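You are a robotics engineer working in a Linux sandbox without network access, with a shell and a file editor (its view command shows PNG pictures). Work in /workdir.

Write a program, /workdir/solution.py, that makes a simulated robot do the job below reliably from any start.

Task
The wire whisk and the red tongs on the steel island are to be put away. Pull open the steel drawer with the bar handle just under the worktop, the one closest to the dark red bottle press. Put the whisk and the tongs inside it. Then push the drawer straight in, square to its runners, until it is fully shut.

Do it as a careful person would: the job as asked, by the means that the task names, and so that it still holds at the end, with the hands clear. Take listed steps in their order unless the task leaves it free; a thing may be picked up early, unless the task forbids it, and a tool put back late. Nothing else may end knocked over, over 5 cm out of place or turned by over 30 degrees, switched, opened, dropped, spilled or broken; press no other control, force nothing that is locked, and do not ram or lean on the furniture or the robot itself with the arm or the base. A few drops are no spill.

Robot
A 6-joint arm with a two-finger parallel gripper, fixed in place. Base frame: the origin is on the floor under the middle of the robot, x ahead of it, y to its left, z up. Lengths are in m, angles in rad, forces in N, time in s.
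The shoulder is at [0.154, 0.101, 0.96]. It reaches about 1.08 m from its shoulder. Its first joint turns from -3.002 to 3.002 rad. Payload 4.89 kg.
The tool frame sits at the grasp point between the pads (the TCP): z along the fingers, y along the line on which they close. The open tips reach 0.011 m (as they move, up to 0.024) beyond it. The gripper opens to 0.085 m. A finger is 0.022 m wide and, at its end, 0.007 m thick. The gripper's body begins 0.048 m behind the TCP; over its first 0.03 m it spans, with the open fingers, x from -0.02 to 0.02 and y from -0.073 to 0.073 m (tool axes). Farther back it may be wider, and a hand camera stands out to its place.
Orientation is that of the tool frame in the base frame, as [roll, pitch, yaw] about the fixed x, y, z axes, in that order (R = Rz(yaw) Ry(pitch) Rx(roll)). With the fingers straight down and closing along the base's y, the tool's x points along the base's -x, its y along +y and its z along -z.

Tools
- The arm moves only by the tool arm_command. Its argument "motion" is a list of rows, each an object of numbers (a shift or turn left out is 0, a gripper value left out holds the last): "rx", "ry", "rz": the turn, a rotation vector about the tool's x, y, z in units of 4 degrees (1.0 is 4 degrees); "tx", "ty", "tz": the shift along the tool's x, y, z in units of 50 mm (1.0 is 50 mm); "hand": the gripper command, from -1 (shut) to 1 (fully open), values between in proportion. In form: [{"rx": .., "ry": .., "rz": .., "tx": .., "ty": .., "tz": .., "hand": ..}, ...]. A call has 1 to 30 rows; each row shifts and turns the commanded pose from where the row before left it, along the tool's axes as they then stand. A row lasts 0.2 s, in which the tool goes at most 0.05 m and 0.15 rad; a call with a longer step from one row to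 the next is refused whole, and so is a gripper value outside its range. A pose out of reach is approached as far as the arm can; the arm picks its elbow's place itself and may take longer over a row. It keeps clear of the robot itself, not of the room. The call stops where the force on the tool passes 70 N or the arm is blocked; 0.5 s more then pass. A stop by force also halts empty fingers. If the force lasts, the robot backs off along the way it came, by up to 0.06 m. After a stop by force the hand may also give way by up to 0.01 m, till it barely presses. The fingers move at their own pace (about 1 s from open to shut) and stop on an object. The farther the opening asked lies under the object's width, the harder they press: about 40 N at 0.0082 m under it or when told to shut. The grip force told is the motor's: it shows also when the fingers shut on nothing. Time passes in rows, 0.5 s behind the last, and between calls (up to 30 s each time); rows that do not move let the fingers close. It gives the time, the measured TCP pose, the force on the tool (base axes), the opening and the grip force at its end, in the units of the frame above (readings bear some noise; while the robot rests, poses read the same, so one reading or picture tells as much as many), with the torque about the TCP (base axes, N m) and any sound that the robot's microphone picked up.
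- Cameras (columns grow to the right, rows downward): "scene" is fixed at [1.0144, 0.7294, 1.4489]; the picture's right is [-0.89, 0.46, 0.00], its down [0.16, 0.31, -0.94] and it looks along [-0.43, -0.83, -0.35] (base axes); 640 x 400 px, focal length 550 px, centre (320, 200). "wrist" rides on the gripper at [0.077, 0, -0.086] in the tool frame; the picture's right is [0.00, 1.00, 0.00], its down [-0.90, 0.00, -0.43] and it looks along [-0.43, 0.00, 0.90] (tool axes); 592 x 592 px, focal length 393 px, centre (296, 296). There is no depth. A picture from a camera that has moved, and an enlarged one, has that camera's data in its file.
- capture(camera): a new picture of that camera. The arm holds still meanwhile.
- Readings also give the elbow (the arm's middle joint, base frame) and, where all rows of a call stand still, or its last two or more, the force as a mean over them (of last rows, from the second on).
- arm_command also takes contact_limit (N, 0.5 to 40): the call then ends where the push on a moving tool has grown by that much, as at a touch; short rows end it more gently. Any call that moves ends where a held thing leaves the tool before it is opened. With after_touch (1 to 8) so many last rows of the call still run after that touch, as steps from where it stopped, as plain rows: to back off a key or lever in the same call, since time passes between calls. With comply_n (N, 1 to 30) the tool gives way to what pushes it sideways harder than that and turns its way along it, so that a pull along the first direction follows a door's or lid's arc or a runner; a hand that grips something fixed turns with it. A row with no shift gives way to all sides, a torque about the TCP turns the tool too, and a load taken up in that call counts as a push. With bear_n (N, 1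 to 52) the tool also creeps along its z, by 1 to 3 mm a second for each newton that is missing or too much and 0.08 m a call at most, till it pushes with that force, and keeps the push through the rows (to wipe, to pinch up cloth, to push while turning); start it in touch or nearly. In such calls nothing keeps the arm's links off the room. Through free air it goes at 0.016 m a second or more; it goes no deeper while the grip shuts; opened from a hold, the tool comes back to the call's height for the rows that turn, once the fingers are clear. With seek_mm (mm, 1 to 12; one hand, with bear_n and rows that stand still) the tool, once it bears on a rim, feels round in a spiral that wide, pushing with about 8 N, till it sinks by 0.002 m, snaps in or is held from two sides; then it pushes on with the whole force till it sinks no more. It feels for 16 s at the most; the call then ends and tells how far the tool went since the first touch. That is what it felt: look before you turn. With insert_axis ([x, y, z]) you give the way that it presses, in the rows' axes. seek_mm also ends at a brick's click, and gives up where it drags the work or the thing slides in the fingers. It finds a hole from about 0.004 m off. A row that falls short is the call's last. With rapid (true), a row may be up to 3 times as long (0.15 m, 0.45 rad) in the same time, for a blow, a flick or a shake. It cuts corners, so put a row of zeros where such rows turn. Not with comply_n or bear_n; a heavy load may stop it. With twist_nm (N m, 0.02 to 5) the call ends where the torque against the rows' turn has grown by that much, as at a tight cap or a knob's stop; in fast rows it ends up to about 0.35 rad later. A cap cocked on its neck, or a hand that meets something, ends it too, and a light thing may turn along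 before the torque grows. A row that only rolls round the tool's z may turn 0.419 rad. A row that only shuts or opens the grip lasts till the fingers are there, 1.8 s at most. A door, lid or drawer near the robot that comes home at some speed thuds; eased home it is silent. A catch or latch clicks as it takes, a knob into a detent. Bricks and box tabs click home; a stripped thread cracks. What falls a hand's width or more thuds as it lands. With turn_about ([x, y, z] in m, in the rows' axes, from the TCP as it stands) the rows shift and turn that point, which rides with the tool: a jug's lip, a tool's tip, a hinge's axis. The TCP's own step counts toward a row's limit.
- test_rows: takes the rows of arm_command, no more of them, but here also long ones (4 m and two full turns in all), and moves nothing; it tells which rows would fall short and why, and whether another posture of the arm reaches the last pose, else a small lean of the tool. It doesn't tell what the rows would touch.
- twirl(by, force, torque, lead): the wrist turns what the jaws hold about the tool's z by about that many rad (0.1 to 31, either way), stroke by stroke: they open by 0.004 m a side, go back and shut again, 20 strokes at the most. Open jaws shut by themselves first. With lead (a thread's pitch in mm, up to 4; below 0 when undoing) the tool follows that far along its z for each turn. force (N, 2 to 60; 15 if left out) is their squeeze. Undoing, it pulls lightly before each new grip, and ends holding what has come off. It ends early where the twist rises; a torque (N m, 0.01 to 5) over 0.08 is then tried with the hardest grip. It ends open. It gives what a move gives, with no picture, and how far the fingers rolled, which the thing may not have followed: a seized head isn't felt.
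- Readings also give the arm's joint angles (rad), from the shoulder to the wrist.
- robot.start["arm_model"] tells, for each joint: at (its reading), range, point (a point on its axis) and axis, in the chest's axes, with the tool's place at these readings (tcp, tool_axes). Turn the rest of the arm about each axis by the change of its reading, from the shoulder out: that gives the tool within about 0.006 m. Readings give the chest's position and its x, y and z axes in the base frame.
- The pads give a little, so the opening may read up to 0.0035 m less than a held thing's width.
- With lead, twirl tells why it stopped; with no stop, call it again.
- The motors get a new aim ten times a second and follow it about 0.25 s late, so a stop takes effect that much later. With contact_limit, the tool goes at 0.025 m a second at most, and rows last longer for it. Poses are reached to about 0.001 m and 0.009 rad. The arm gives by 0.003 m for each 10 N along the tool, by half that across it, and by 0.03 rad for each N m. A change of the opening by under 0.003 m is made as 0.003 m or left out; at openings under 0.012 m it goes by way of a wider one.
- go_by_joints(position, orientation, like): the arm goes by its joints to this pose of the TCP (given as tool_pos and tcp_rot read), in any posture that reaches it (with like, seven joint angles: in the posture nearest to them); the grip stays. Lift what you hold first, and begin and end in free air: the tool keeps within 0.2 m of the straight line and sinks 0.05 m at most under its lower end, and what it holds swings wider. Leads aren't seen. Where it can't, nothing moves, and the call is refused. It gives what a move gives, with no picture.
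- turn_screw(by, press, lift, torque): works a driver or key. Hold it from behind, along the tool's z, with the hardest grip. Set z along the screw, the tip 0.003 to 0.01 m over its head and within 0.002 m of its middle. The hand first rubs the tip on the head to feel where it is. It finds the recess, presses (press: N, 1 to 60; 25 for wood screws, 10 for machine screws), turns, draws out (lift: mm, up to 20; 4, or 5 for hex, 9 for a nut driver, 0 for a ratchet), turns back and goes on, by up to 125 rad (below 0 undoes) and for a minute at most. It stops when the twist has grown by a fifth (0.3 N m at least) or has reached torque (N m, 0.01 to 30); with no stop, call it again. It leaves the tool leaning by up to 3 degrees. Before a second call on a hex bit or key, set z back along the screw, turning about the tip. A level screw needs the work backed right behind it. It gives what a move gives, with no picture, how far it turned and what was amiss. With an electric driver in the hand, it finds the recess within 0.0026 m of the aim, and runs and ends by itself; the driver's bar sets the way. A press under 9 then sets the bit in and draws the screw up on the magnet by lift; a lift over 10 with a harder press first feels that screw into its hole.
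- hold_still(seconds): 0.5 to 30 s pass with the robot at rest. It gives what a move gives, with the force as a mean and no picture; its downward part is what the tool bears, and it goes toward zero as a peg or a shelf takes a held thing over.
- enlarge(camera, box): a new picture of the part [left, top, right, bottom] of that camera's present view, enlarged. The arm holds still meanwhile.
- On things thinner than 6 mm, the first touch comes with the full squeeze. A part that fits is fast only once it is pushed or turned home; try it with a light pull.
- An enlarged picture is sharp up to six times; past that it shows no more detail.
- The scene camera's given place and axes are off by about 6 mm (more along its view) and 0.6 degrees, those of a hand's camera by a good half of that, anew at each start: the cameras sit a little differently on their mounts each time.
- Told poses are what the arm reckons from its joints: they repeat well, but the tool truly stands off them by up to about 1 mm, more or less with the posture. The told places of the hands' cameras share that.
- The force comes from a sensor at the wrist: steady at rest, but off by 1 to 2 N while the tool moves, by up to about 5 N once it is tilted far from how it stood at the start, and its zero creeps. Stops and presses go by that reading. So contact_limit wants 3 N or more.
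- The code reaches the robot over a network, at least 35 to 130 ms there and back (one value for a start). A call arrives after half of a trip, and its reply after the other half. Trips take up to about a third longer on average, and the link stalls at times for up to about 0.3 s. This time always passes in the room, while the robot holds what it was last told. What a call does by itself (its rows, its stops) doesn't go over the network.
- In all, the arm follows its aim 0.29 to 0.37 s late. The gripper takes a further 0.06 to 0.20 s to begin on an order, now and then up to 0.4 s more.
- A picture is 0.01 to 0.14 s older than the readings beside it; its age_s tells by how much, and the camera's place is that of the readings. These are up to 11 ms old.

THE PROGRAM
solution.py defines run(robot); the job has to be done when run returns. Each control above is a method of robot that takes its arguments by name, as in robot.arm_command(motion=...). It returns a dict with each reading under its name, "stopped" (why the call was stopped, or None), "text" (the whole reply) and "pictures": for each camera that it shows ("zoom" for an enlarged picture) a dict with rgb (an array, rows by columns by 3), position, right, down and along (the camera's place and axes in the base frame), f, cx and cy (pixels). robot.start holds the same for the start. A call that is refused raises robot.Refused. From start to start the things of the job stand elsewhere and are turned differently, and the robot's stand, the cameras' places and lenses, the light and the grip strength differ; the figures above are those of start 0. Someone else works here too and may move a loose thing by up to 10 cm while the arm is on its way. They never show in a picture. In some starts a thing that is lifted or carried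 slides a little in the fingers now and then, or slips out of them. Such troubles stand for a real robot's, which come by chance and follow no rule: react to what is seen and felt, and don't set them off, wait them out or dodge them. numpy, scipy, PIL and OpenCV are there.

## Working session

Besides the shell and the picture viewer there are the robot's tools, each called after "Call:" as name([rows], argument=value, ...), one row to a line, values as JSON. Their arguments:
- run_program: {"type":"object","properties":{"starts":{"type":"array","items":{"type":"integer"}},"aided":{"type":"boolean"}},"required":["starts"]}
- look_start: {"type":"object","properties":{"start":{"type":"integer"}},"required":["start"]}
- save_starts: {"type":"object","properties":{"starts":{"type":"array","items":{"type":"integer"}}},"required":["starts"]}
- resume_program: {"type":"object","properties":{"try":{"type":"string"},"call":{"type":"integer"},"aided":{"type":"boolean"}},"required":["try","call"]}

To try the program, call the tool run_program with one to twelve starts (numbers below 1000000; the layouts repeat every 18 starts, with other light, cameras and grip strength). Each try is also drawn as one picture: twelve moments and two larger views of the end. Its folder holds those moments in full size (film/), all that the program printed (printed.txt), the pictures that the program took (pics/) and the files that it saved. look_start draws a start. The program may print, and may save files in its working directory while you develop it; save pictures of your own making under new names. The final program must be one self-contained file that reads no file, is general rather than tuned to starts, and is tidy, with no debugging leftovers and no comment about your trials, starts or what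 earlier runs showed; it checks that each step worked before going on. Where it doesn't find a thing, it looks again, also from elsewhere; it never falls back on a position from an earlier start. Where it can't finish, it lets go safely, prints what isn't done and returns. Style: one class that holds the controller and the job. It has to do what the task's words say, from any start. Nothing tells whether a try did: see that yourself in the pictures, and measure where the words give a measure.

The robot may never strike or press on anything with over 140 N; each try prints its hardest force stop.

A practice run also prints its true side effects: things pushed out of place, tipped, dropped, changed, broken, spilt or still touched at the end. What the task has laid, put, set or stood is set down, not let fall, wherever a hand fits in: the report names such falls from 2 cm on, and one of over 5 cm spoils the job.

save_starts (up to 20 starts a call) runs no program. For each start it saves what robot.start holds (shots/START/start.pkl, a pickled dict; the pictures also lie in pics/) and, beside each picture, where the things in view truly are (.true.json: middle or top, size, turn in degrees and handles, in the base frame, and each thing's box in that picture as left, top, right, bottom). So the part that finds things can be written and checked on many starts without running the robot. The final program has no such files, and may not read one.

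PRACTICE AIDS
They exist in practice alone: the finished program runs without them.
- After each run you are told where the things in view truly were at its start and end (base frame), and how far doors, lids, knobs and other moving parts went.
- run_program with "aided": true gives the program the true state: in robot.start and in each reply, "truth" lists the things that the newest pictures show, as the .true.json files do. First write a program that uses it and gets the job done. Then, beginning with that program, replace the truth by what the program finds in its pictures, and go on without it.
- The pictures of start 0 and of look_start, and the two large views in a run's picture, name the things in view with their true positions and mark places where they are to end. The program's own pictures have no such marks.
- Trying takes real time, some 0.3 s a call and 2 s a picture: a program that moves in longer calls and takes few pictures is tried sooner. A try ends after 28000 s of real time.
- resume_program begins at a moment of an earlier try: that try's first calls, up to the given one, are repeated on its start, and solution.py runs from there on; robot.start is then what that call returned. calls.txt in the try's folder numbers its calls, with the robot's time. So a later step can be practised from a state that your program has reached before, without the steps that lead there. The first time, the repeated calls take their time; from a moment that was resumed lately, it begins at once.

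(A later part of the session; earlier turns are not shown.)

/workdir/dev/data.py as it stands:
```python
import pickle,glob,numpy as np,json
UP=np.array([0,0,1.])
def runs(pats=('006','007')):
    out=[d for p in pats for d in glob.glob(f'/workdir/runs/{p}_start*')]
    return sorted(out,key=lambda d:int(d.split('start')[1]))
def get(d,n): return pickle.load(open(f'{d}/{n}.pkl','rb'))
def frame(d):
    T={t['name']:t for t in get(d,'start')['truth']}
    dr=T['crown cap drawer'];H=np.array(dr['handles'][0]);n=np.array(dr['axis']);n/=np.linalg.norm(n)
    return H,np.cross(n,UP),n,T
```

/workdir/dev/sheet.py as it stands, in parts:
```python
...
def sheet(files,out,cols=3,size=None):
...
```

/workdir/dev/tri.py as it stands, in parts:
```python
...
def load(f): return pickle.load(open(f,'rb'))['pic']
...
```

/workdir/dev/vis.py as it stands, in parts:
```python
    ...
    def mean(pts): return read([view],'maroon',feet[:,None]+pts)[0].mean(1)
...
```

View /workdir/runs/008_start2/film.png

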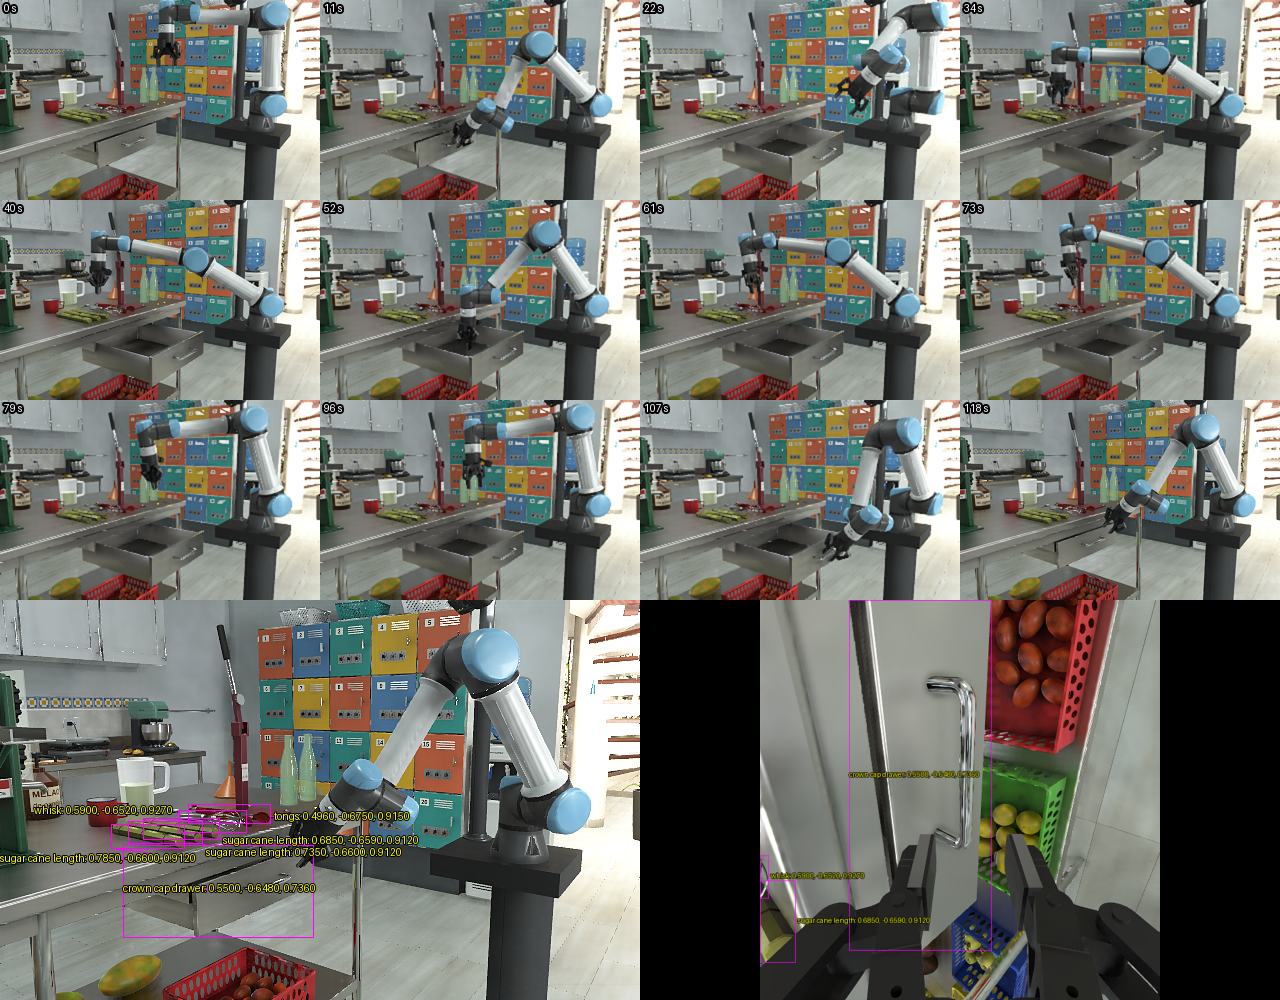

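```bash
cd /workdir && cat > dev/main.py <<'EOF'
"""Put the whisk and the tongs away in the drawer next to the bottle press.

Things are found by fitting their shapes to camera pictures. Once the press is found, all
work is done in the island's frame: its origin is on the worktop under the press's base
plate, x runs along the front edge, y points out of the front and z up.

A thing's pose is (x, y, z, yaw). A tool pose is (x, y, z, yaw, roll, pitch): with no turn
the fingers point down and close along y; roll leans the hand toward one finger and pitch
leans it about the line on which the fingers close.
"""
from types import SimpleNamespace

import cv2
import numpy as np
from scipy import ndimage
from scipy.spatial import cKDTree
from scipy.spatial.transform import Rotation

ALONG, OUT, UP = np.eye(3)
FINGERS_DOWN = np.diag([1.0, -1.0, -1.0])
FULL_OPENING = 0.085
WORKTOP_HEIGHT = 0.9
WORKTOP_THICKNESS = 0.075

# The drawer, measured from the middle of its bar.
BAR_THICKNESS = 0.012
BAR_TO_EDGE = 0.03
DRAWER_HALF_WIDTH = 0.205
DRAWER_FRONT, DRAWER_BACK = -0.06, -0.47
DRAWER_FLOOR, DRAWER_RIM = -0.066, 0.04

# Clearances that count as ample. Room is measured in shares of these.
ARM_GAP, HAND_GAP, FINGER_GAP, LOAD_GAP, JOINT_GAP = 0.04, 0.02, 0.008, 0.02, 0.2
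LEAST_ROOM = 0.3
JOINT_RANGES = np.array([[-0.3, 1.9], [0.15, 2.7], [0.3, 2.8], [-3.05, 3.05]])
LIFT, HOVER = 0.05, 0.11


# ---------------------------------------------------------------- geometry

def unit(vectors):
    return vectors / np.linalg.norm(vectors, axis=-1, keepdims=True)


def dot(a, b):
    return (a * b).sum(-1)


def ramp(values, low, high):
    return np.clip((values - low) / (high - low), 0.0, 1.0)


def grid(*axes):
    return np.stack(np.meshgrid(*axes, indexing="ij"), -1).reshape(-1, len(axes))


def line(a, b, count):
    return np.linspace(np.array(a, float), np.array(b, float), count)


def mirrored(points):
    """The points and their mirror images across the x-z plane."""
    images = np.array(points, float)
    images[:, 1] *= -1
    return np.vstack([points, images])


def yawed(yaw):
    return Rotation.from_rotvec(np.multiply.outer(yaw, UP)).as_matrix()


def placed(points, poses):
    """A thing's own points, with the thing at each of these poses."""
    return points @ np.swapaxes(yawed(poses[..., 3]), -1, -2) + poses[..., None, :3]


def attitude(poses):
    """The tool's axes, as columns, at each of these tool poses."""
    turns = Rotation.from_euler("ZXY", poses[..., 3:].reshape(-1, 3)).as_matrix()
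    return (turns @ FINGERS_DOWN).reshape(*poses.shape[:-1], 3, 3)


def tool_pose(position, axes):
    return np.r_[position, Rotation.from_matrix(axes @ FINGERS_DOWN).as_euler("ZXY")]


def shifted(poses, shifts):
    return poses + np.concatenate([shifts, np.zeros_like(shifts)], -1)


def sweep(corners, step, turn):
    """Tool poses along a path through the corners, at most a step and a turn apart."""
    poses = [corners[0]]
    for a, b in zip(corners, corners[1:]):
        size = max(np.linalg.norm((b - a)[:3]) / step, np.linalg.norm((b - a)[3:]) / turn)
        poses.extend(line(a, b, int(size) + 2)[1:])
    return np.array(poses)


def block(low, high):
    """Points that fill a box."""
    return grid(*[np.linspace(a, b, int(np.ceil((b - a) / 0.008)) + 1) for a, b in zip(low, high)])


def skin(*chains):
    """Points on the surface of balls, given as rows of (x, y, z, radius)."""
    balls = np.vstack(chains)
    ways = grid(*[[-2.0, -1.0, 0.0, 1.0, 2.0]] * 3)
    ways = unit(ways[np.abs(ways).max(1) == 2])
    return (balls[:, None, :3] + balls[:, None, 3:] * ways).reshape(-1, 3)


# ---------------------------------------------------------------- the robot's body

# Balls round the hand: x, y when shut, y per unit of opening, z, radius, ample gap.
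HAND = np.vstack([
    [[0.083, 0, 0, -0.095, 0.022, HAND_GAP], [0.05, 0, 0, -0.11, 0.015, HAND_GAP],
     [-0.045, 0, 0, -0.11, 0.02, HAND_GAP], [0, 0, 0, -0.07, 0.025, HAND_GAP]],
    *[[[0, side * 0.045, side * 0.1, -0.07, 0.021, HAND_GAP],
       [0, side * 0.018, side * 0.5, -0.03, 0.016, HAND_GAP]]
      + [[x, side * 0.004, side * 0.5, z, 0.004, FINGER_GAP]
         for x in (-0.008, 0.008) for z in (0.02, 0.008, -0.006)]
      for side in (-1, 1)]])


def arm_posture(position, axes, shoulder):
    """Joint angles (all but the first wrist joint) and points along the links, elbow up."""
    x, z = axes[..., 0], axes[..., 2]
    wrist = position - 0.242 * z
    dx, dy, _ = (wrist - shoulder).T
    swing = np.arctan2(dy, dx) - np.arcsin(0.134 / np.maximum(np.hypot(dx, dy), 0.134))
    ahead = np.stack([np.cos(swing), np.sin(swing), np.zeros_like(swing)], -1)
    left = np.cross(UP, ahead)
    link = unit(np.cross(z, left))
    knee = wrist - 0.1 * link
    far, high = dot(knee - shoulder, ahead), knee[:, 2] - shoulder[2]
    upper, fore = 0.425, 0.392
    bend = np.arccos(np.clip((far**2 + high**2 - upper**2 - fore**2) / (2 * upper * fore), -1, 1))
    lean = np.arctan2(far, high) - np.arctan2(fore * np.sin(bend), upper + fore * np.cos(bend))
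    twist = np.arctan2(dot(np.cross(x, link), z), -dot(x, link))
    joints = np.stack([swing, lean, bend, np.arccos(dot(z, left)), twist], -1)
    elbow = shoulder + upper * (ahead * np.sin(lean)[:, None] + UP * np.cos(lean)[:, None])
    forearm_end = knee - 0.127 * left
    links = np.vstack([line(elbow + 0.007 * left, forearm_end, 10),
                       line(forearm_end - 0.02 * left, knee, 4),
                       line(knee + 0.03 * link, wrist + 0.01 * link, 3),
                       line(wrist - 0.02 * z, position - 0.105 * z, 5)])
    return joints, np.swapaxes(links, 0, 1)


def finger_drop(poses, opening):
    """How far the lowest corner of a fingertip lies under the tool point."""
    reach = 0.024 - 0.057 * (1 - np.sqrt(1 - (opening / 0.114 - 0.087) ** 2))
    x, y, z = np.moveaxis(np.abs(attitude(poses)[..., 2, :]), -1, 0)
    return 0.011 * x + (opening / 2 + 0.005) * y + reach * z


# ---------------------------------------------------------------- shapes of things

def pattern(*parts):
    """Points with weights: where a feature should show (plus) and should not (minus)."""
    return (np.vstack([points for points, _ in parts]),
            np.concatenate([np.full(len(points), weight / len(points)) for points, weight in parts]))


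def press_shape():
    def border(margin):
        x, y = 0.065 + margin, 0.085 + margin
        return np.vstack([mirrored(line((-x, y, 0.006), (x, y, 0.006), 14)),
                          grid([-x, x], np.linspace(-y, y, 14), [0.006])])

    bolts = grid([-0.057, -0.049, 0.049, 0.057], [-0.077, -0.069, 0.069, 0.077], [0.011])
    middle = grid(np.linspace(-0.04, 0.04, 5), np.linspace(-0.06, 0.06, 7), [0.008])
    frame = skin(line((0, -0.05, 0.02, 0.02), (0, -0.05, 0.23, 0.02), 22),
                 line((0, -0.05, 0.235, 0.03), (0, -0.05, 0.26, 0.03), 3),
                 line((0, -0.05, 0.25, 0.014), (0, -0.115, 0.56, 0.016), 30),
                 line((0, -0.045, 0.33, 0.02), (0, -0.065, 0.33, 0.02), 3))
    return SimpleNamespace(
        feature="maroon",
        pattern=pattern((middle, 0.4), (border(-0.0035), 0.6), (border(0.0035), -0.4),
                        (border(0.015), -0.3), (bolts, -0.3)),
        solid=np.vstack([frame, bolts, block((-0.065, -0.085, 0.007), (0.065, 0.085, 0.007))]))


def bottle_shape():
    around = np.linspace(0, 2 * np.pi, 12, endpoint=False)

    def ring(radius, z):
        return np.c_[radius * np.cos(around), radius * np.sin(around), np.full(12, z)]

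    return SimpleNamespace(
        feature="green",
        pattern=pattern((line((0, 0, 0), (0, 0, 0.21), 15), 0.5),
                        (np.vstack([ring(0.024, 0.002), ring(0.024, 0.1)]), 0.5),
                        (ring(0.04, 0.0), -0.3)),
        solid=skin(line((0, 0, 0.02, 0.03), (0, 0, 0.12, 0.03), 8),
                   line((0, 0, 0.12, 0.03), (0, 0, 0.208, 0.014), 8)))


def bar_shape():
    def bow(half, out, z):
        return np.vstack([line((-half, out, z), (half, out, z), 30),
                          grid([-half, half], np.linspace(out, -0.036, 8), [z])])

    metal = [bow(0.072, 0, z) for z in (-0.004, 0, 0.004)] + [bow(0.068, -0.004, 0), bow(0.076, 0.004, 0)]
    beside = [bow(0.088, 0.012, -0.012), bow(0.056, -0.018, 0.012)]
    beyond = grid([-0.11, -0.095, 0.095, 0.11], [-0.04, -0.02, 0], [0])
    x = DRAWER_HALF_WIDTH
    walls = [block((-x - 0.02, DRAWER_FRONT, DRAWER_FLOOR), (x + 0.02, -0.04, DRAWER_RIM + 0.015)),
             block((-0.078, -0.04, 0), (0.078, 0.006, 0.006))]
    walls += [block((side, DRAWER_BACK, DRAWER_FLOOR), (side, DRAWER_FRONT, DRAWER_RIM)) for side in (-x, x)]
    walls += [block((-x, DRAWER_BACK, DRAWER_FLOOR), (x, DRAWER_BACK, DRAWER_RIM))]
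    return SimpleNamespace(
        feature="steel", solid=np.vstack(walls),
        pattern=pattern((np.vstack(metal), 1.0), (np.vstack(beside), -0.6), (beyond, -0.4)))


def whisk_shape():
    """The origin is where the handle meets the wires, and x points to the balloon."""
    stations = [0.0, 0.03, 0.06, 0.09, 0.115, 0.135, 0.15, 0.16, 0.165]
    radii = [0.005, 0.009, 0.016, 0.024, 0.027, 0.025, 0.019, 0.01, 0.0]
    x = np.linspace(0.0, 0.163, 40)

    def wires(share, margin=0.0):
        return mirrored(np.c_[x, share * np.interp(x, stations, radii) + margin, 0.016 + 0.1 * x])

    def handle(y):
        return mirrored(line((-0.11, y, 0.011), (-0.008, y, 0.015), 26))

    def balls(count):
        at = np.linspace(-0.11, 0.14, count)
        return np.c_[at, np.zeros(count), np.interp(at, [-0.11, 0, 0.115], [0.01, 0.016, 0.027]),
                     np.maximum(np.interp(at, stations, radii), 0.01)]

    halo = np.vstack([wires(1, 0.006), wires(1, 0.012), line((0.173, -0.015, 0.03), (0.173, 0.015, 0.03), 8)])
    return SimpleNamespace(
        name="whisk", feature="steel", least_match=0.38,
        pattern=pattern((wires(1), 0.25), (np.vstack([wires(0.7), wires(0.35), wires(0)[:40]]), 0.25),
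                        (halo, -0.5), (handle(0.0095), 0.3), (handle(0.005), 0.1),
                        (handle(0.017), -0.3), (handle(0.023), -0.1),
                        (line((-0.116, -0.008, 0.011), (-0.116, 0.008, 0.011), 5), 0.04),
                        (line((-0.135, -0.012, 0.011), (-0.135, 0.012, 0.011), 7), -0.04)),
        solid=skin(balls(40)), carried=balls(12), middle=0.022,
        holds=np.arange(-0.095, -0.01, 0.01), best_hold=-0.035,
        width=lambda at: np.full(np.shape(at), 0.02), squeezed=(0.015, 0.024), roll_cost=0.3)


def tongs_shape():
    """The origin is at the hinge, and x points to the tips. A grip presses the arms together."""
    def half_width(x):
        return 0.005 + 0.115 * x

    def arms(x, margin=0.0, z=0.015):
        return mirrored(np.c_[x, half_width(x) + margin, np.full(len(x), z)])

    red = np.r_[np.linspace(0.02, 0.163, 30), np.linspace(0.212, 0.26, 10)]
    hinge = grid([-0.016, -0.006, 0.006], [-0.005, 0.005], [0.02])
    metal = np.vstack([arms(np.linspace(-0.02, 0.265, 45), z=z) for z in (0.008, 0.022)])
    return SimpleNamespace(
        name="tongs", feature="scarlet", least_match=0.42,
        pattern=pattern((arms(red), 0.9), (hinge, 0.1), (arms(red, 0.014), -0.4),
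                        (arms(red[12:], -0.014), -0.3), (arms(np.linspace(0.175, 0.2, 6)), -0.1),
                        (arms(np.linspace(0.28, 0.3, 6)), -0.1)),
        solid=skin(np.c_[metal, np.full(len(metal), 0.004)]),
        carried=line((-0.01, 0, 0.015, 0.014), (0.255, 0, 0.015, 0.018), 12), middle=0.122,
        holds=np.arange(0.03, 0.225, 0.01), best_hold=0.115,
        width=lambda at: 2 * half_width(at + 0.01) + 0.008, squeezed=(0.008, 0.04), roll_cost=1.0)


PRESS, BOTTLE, BAR = press_shape(), bottle_shape(), bar_shape()
WHISK, TONGS = whisk_shape(), tongs_shape()


# ---------------------------------------------------------------- vision

def feature_maps(picture):
    """Per pixel, how strongly each feature shows, with the camera's colour cast taken out."""
    rgb = cv2.GaussianBlur(picture.astype(np.float32), (0, 0), 0.7)
    top, low = rgb.max(2), rgb.min(2)
    grey = rgb[(top < 235) & (low > 40) & (top - low < 0.25 * top)]
    cast = np.median(grey / grey.mean(1, keepdims=True), 0) if len(grey) else 1.0
    light = np.log(rgb.mean(2) + 25)
    edge = np.hypot(cv2.Sobel(light, -1, 1, 0), cv2.Sobel(light, -1, 0, 1)) / 8
    unburnt = 1 - ramp(top, 225, 250) * ramp(low, 150, 200)
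    r, g, b = np.moveaxis(rgb / cast, 2, 0)
    red = (r - g) / (r + g + 20) * unburnt
    warm = (g - b) / (g + b + 20) * unburnt
    green = (2 * g - r - b) / (2 * g + r + b + 40)
    not_orange = 1 - ramp(warm, 0.07, 0.14)
    thin_red = cv2.morphologyEx(red, cv2.MORPH_TOPHAT, np.ones((21, 21), np.uint8))
    coloured = np.maximum(ramp(np.abs(red), 0.1, 0.2), ramp(warm, 0.12, 0.22))
    return dict(edge=edge,
                maroon=ramp(red, 0.05, 0.16) * not_orange,
                scarlet=ramp(thin_red, 0.04, 0.25) * ramp(red, 0.2, 0.4) * not_orange,
                steel=ramp(edge, 0.015, 0.07) * (1 - cv2.dilate(coloured, np.ones((7, 7), np.uint8))),
                green=ramp(green, 0.025, 0.07) * (1 - ramp(warm, 0.2, 0.3)),
                yellow=ramp(warm, 0.15, 0.3))


def project(view, points):
    local = (points - view.eye) @ view.axes.T
    return view.centre + view.f * local[..., :2] / np.maximum(local[..., 2:], 1e-3)


def lookup(image, pixels):
    return ndimage.map_coordinates(image, [pixels[..., 1], pixels[..., 0]], order=1)


def read(views, feature, points):
    """The feature's mean strength at these points over the views that show them."""
    total, seen = 0.0, 0.0
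    for view in views:
        pixels = project(view, points)
        total = total + lookup(view.maps[feature] * view.seen, pixels)
        seen = seen + lookup(view.seen, pixels)
    return total / np.maximum(seen, 1.0)


def match(views, shape, poses):
    points, weights = shape.pattern
    return read(views, shape.feature, placed(points, poses)) @ weights


def climb(score, start, steps):
    """Hill climbing with shrinking steps; gives the best place and its score."""
    best, steps = np.array(start, float), np.array(steps, float)
    moves = grid(*[[0.0, -1.0, 1.0] if step else [0.0] for step in steps])
    for _ in range(6):
        for _ in range(6):
            scores = score(best + moves * steps)
            best = best + moves[scores.argmax()] * steps
            if scores.argmax() == 0:
                break
        steps /= 1.7
    return best, scores.max()


def refine(views, shape, pose, steps=(0.003, 0.003, 0, 0.02)):
    return climb(lambda poses: match(views, shape, poses), pose, steps)


def search(views, shape, low, high, cell=0.0025):
    """The best pose and match of a shape that lies on the level rectangle from low to high."""
    points, weights = shape.pattern
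    xs, ys = np.arange(low[0], high[0], cell), np.arange(low[1], high[1], cell)
    plane = grid(xs, ys, [low[2]]).reshape(len(xs), len(ys), 3)
    height = np.average(points[:, 2], weights=np.abs(weights))
    image = cv2.GaussianBlur(read(views, shape.feature, plane + height * UP).astype(np.float32), (0, 0), 0.8)
    half = int(np.linalg.norm(points[:, :2], axis=1).max() / cell) + 2
    found = []
    for yaw in np.radians(np.arange(0, 360, 3)):
        kernel = np.zeros((2 * half + 1, 2 * half + 1), np.float32)
        cells = np.rint(points @ yawed(yaw).T / cell).astype(int) + half
        np.add.at(kernel, (cells[:, 0], cells[:, 1]), weights)
        scores = cv2.filter2D(image, -1, kernel, borderType=cv2.BORDER_CONSTANT)
        at = np.unravel_index(scores.argmax(), scores.shape)
        found.append((scores[at], np.r_[plane[at], yaw]))
    found.sort(key=lambda entry: -entry[0])
    return max((refine(views, shape, pose) for _, pose in found[:3]), key=lambda fit: fit[1])


def find_column(view):
    """Roughly where a dark red column stands on the worktop."""
    feet = grid(np.arange(-0.3, 1.3, 0.008), np.arange(-1.2, 1.2, 0.008), [0.0])
    feet = feet[np.hypot(feet[:, 0], feet[:, 1]) < 1.3]
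    post = np.outer([0.02, 0.04, 0.06, 0.08, 0.15, 0.17, 0.19, 0.21, 0.23], UP)
    side = 0.04 * view.axes[0]
    points, weights = pattern((post, 1.0), (np.vstack([post + side, post - side]), -1.0),
                              (np.array([side, -side]) + 0.008 * UP, 0.3),
                              (np.outer([-0.06, -0.08], UP), -0.3))
    return feet[(read([view], "maroon", feet[:, None] + points) @ weights).argmax()]


def find_bottles(views, low, high):
    """The poses of the green bottles that stand on the rectangle from low to high."""
    poses = grid(np.arange(low[0], high[0], 0.008), np.arange(low[1], high[1], 0.008), [0.0], [0.0])
    scores = match(views, BOTTLE, poses)
    bottles = []
    while scores.max() > 0.55:
        pose = poses[scores.argmax()]
        bottles.append(refine(views, BOTTLE, pose, (0.003, 0.003, 0, 0))[0])
        scores[np.linalg.norm(poses - pose, axis=1) < 0.06] = 0
    return bottles


def find_clutter(views, low, high):
    """Points on top of the low yellow things in the box from low to high."""
    points = grid(np.arange(low[0], high[0], 0.004), np.arange(low[1], high[1], 0.004), [(low[2] + high[2]) / 2])
    points = points[read(views, "yellow", points) > 0.7]
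    return np.vstack([points, points + (high[2] - low[2]) / 2 * UP])


def camera_offset(views):
    """How far the hand camera sits from its told place, from the open fingers' edges."""
    edges = ramp(np.min([view.maps["edge"] for view in views], 0), 0.0, 0.05)
    edges = cv2.GaussianBlur(edges, (0, 0), 1.0)
    y = FULL_OPENING / 2
    outline = mirrored(np.vstack([line((0.011, y + 0.0013, -0.0265), (0.011, y + 0.0013, 0.008), 16),
                                  line((0.011, y + 0.007, -0.0265), (0.011, y + 0.007, -0.004), 10),
                                  line((-0.011, y, -0.0265), (-0.011, y, 0.006), 20),
                                  line((0.011, y + 0.0013, -0.0265), (0.011, y + 0.007, -0.0265), 6)]))
    view = views[-1]

    def score(offsets):
        points = (outline - offsets[:, None]) @ attitude(view.tool).T + view.tool[:3]
        return lookup(edges, project(view, points)).mean(1)

    span = np.arange(-0.012, 0.0121, 0.0008)
    offsets = grid(span, span, 1.3 * span)
    offset, quality = climb(score, offsets[score(offsets).argmax()], [0.0005] * 3)
    return offset if quality > 0.6 else np.zeros(3)
EOF
cat > dev/t6.py <<'EOF'
from main import *
from data import *
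import time
np.set_printoptions(linewidth=200,suppress=True,precision=3)
def mk(r,frame,off=np.zeros(3)):
    pic=r['pic'];T=yawed(frame[3]);tool=tool_pose((r['p']-frame[:3])@T,T.T@r['R'])
    v=SimpleNamespace(eye=(np.array(pic['position'])-frame[:3])@T+attitude(tool)@off,f=pic['f'],axes=np.array([pic['right'],pic['down'],pic['along']])@T,centre=np.array([pic['cx'],pic['cy']])-0.5,maps=feature_maps(pic['rgb']),tool=tool)
    v.seen=np.ones((592,592),np.float32);v.seen[335:]=0;v.seen[335:530,171:420]=1
    return v
if __name__=='__main__':
  E=[];S=[]
  for d in runs():
    H,u,n,T=frame(d);fr=np.r_[(H-0.15*u-0.195*n)[:2],0.9,np.arctan2(u[1],u[0])]
    R=[get(d,k) for k in('w0','w1','w2')]
    off=camera_offset([mk(r,fr) for r in R]);V=[mk(r,fr,off) for r in R]
    p0,s0=search(V[:1],PRESS,(-0.3,-0.4,0),(0.4,0.3,0))
    p,s=refine(V,PRESS,np.zeros(4),(0.003,0.003,0.003,0.02));E.append(p)
    t=time.time();B=find_bottles(V,(-0.45,-0.3),(0.55,0.16))
    print(d[-7:],round(s0,2),round(s,2),p,[(b[:2]*1000).round() for b in B],[round(float(match(V,BOTTLE,b)),2) for b in B],round(time.time()-t,1))
    C=find_clutter(V,(-0.45,-0.3,0),(0.55,0.16,0.025));im=np.zeros((130,260,3),np.uint8)
    im[((C[:,1]+0.3)/0.004).round().astype(int),((C[:,0]+0.45)/0.004).round().astype(int)]=255;S.append(im)
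  print(np.mean(E,0)*1000,np.std(E,0)*1000)
  from sheet import sheet; sheet(S,'../pics/s1.png',4)
  # contacts seen with the lever
  tree=cKDTree(PRESS.solid);fr=np.array([0.4,-0.665,0.9,0]);sh=np.array([0.06,0,0.96])-fr[:3]
  import kin;A=kin.Arm(pickle.load(open('../shots/2/start.pkl','rb')))
  for q in ([-1.052,1.084,0.243,1.34,1.583,0.644],[-1.047,1.026,0.48,1.541,1.587,0.63],[-1.038,0.998,0.538,1.593,1.588,0.628],[-1.134,0.904,0.545,1.246,1.513,0.157],[-1.145,0.888,0.606,1.353,1.52,0.134]):
    p,R,_,_=A.fk(np.array(q));j,L=arm_posture((p-fr[:3])[None],R[None],sh);dd=tree.query(L[0])[0]-0.04;print(j,dd.min(),dd.argmin(),tool_pose(p,R)[3]-(np.pi+q[0]-q[5]))
EOF
cd dev && python3 t6.py
```

```text
_start0 0.77 0.77 [-0.002  0.001 -0.002  0.005] [array([-281.,  -17.]), array([-182.,  -16.]), array([-295.,  -55.])] [0.92, 0.9, 0.75] 0.1
_start1 0.86 0.85 [-0.004  0.    -0.001  0.01 ] [array([-284.,  -18.]), array([-184.,  -18.]), array([-292.,  -42.])] [0.91, 0.88, 0.78] 0.1
_start2 0.87 0.87 [-0.     0.002 -0.     0.008] [array([-279.,  -14.]), array([-181.,  -13.]), array([-293.,  -52.])] [0.92, 0.88, 0.75] 0.1
_start3 0.86 0.86 [-0.001  0.001  0.001  0.006] [array([-282.,  -17.]), array([-181.,  -18.]), array([-292.,  -46.])] [0.9, 0.87, 0.74] 0.1
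_start4 0.85 0.84 [-0.002 -0.001  0.001  0.008] [array([-281.,  -19.]), array([-183.,  -20.]), array([-290.,  -52.])] [0.92, 0.9, 0.76] 0.1
_start5 0.83 0.84 [-0.001  0.    -0.003 -0.006] [array([-281.,  -15.]), array([-181.,  -14.]), array([-304.,  -64.])] [0.92, 0.9, 0.67] 0.1
_start6 0.83 0.84 [-0.002  0.    -0.001  0.007] [array([-283.,  -19.]), array([-182.,  -18.]), array([-292.,  -50.])] [0.91, 0.89, 0.75] 0.1
_start7 0.83 0.78 [0.002 0.005 0.001 0.016] [array([-282.,  -24.]), array([-178.,  -17.]), array([-291.,  -51.])] [0.91, 0.85, 0.76] 0.1
_start8 0.82 0.83 [-0.    -0.    -0.002  0.008] [array([-281.,  -19.]), array([-181.,  -17.]), array([-292.,  -51.])] [0.92, 0.87, 0.77] 0.1
_start9 0.71 0.71 [-0.001  0.002 -0.002 -0.014] [array([-283.,  -14.]), array([-182.,  -13.]), array([-290.,  -50.])] [0.91, 0.92, 0.75] 0.1
start10 0.73 0.76 [-0.002  0.001  0.002  0.007] [array([-282.,  -18.]), array([-182.,  -17.]), array([-293.,  -50.])] [0.92, 0.87, 0.77] 0.1
start11 0.78 0.82 [-0.001  0.001 -0.004  0.017] [array([-282.,  -21.]), array([-181.,  -16.]), array([-290.,  -45.])] [0.89, 0.9, 0.75] 0.1
start12 0.83 0.84 [-0.003  0.    -0.003  0.   ] [array([-184.,  -16.]), array([-283.,  -17.]), array([-290.,  -34.])] [0.9, 0.93, 0.84] 0.1
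start13 0.83 0.85 [ 0.001  0.001 -0.003  0.001] [array([-279.,  -15.]), array([-179.,  -14.]), array([-292.,  -51.])] [0.92, 0.9, 0.75] 0.1
start14 0.81 0.81 [-0.001  0.    -0.001  0.007] [array([-287.,  -26.]), array([-180.,  -16.]), array([-297.,  -47.])] [0.9, 0.86, 0.77] 0.1
start15 0.8 0.83 [ 0.001  0.001 -0.002  0.008] [array([-281.,  -17.]), array([-180.,  -17.])] [0.73, 0.75] 0.1
start16 0.86 0.86 [-0.003 -0.001  0.003  0.012] [array([-283.,  -20.]), array([-184.,  -19.]), array([-290.,  -48.])] [0.91, 0.88, 0.77] 0.1
start17 0.83 0.83 [-0.001 -0.    -0.002 -0.002] [array([-281.,  -15.]), array([-182.,  -14.]), array([-293.,  -50.])] [0.92, 0.9, 0.76] 0.1
start27 0.72 0.74 [-0.001  0.001  0.001  0.001] [array([-284.,  -18.]), array([-181.,  -15.]), array([-288.,  -41.])] [0.92, 0.93, 0.78] 0.1
[-1.109  0.733 -0.928  5.173] [1.458 1.375 1.86  7.099]
[[-1.052  1.085  0.241  1.583  0.644]] -0.0023729207722826898 10 0.00028315337704176713
[[-1.047  1.027  0.479  1.587  0.63 ]] 0.0016820683067777509 10 0.00023654958167229623
[[-1.038  0.999  0.537  1.588  0.628]] 0.010380310400608495 10 0.00043530043568162924
[[-1.134  0.904  0.544  1.513  0.157]] 0.015924077411784886 9 -0.008063248274501111
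[[-1.145  0.888  0.605  1.52   0.134]] 0.012759816439303885 9 -0.0054852153024786965
```

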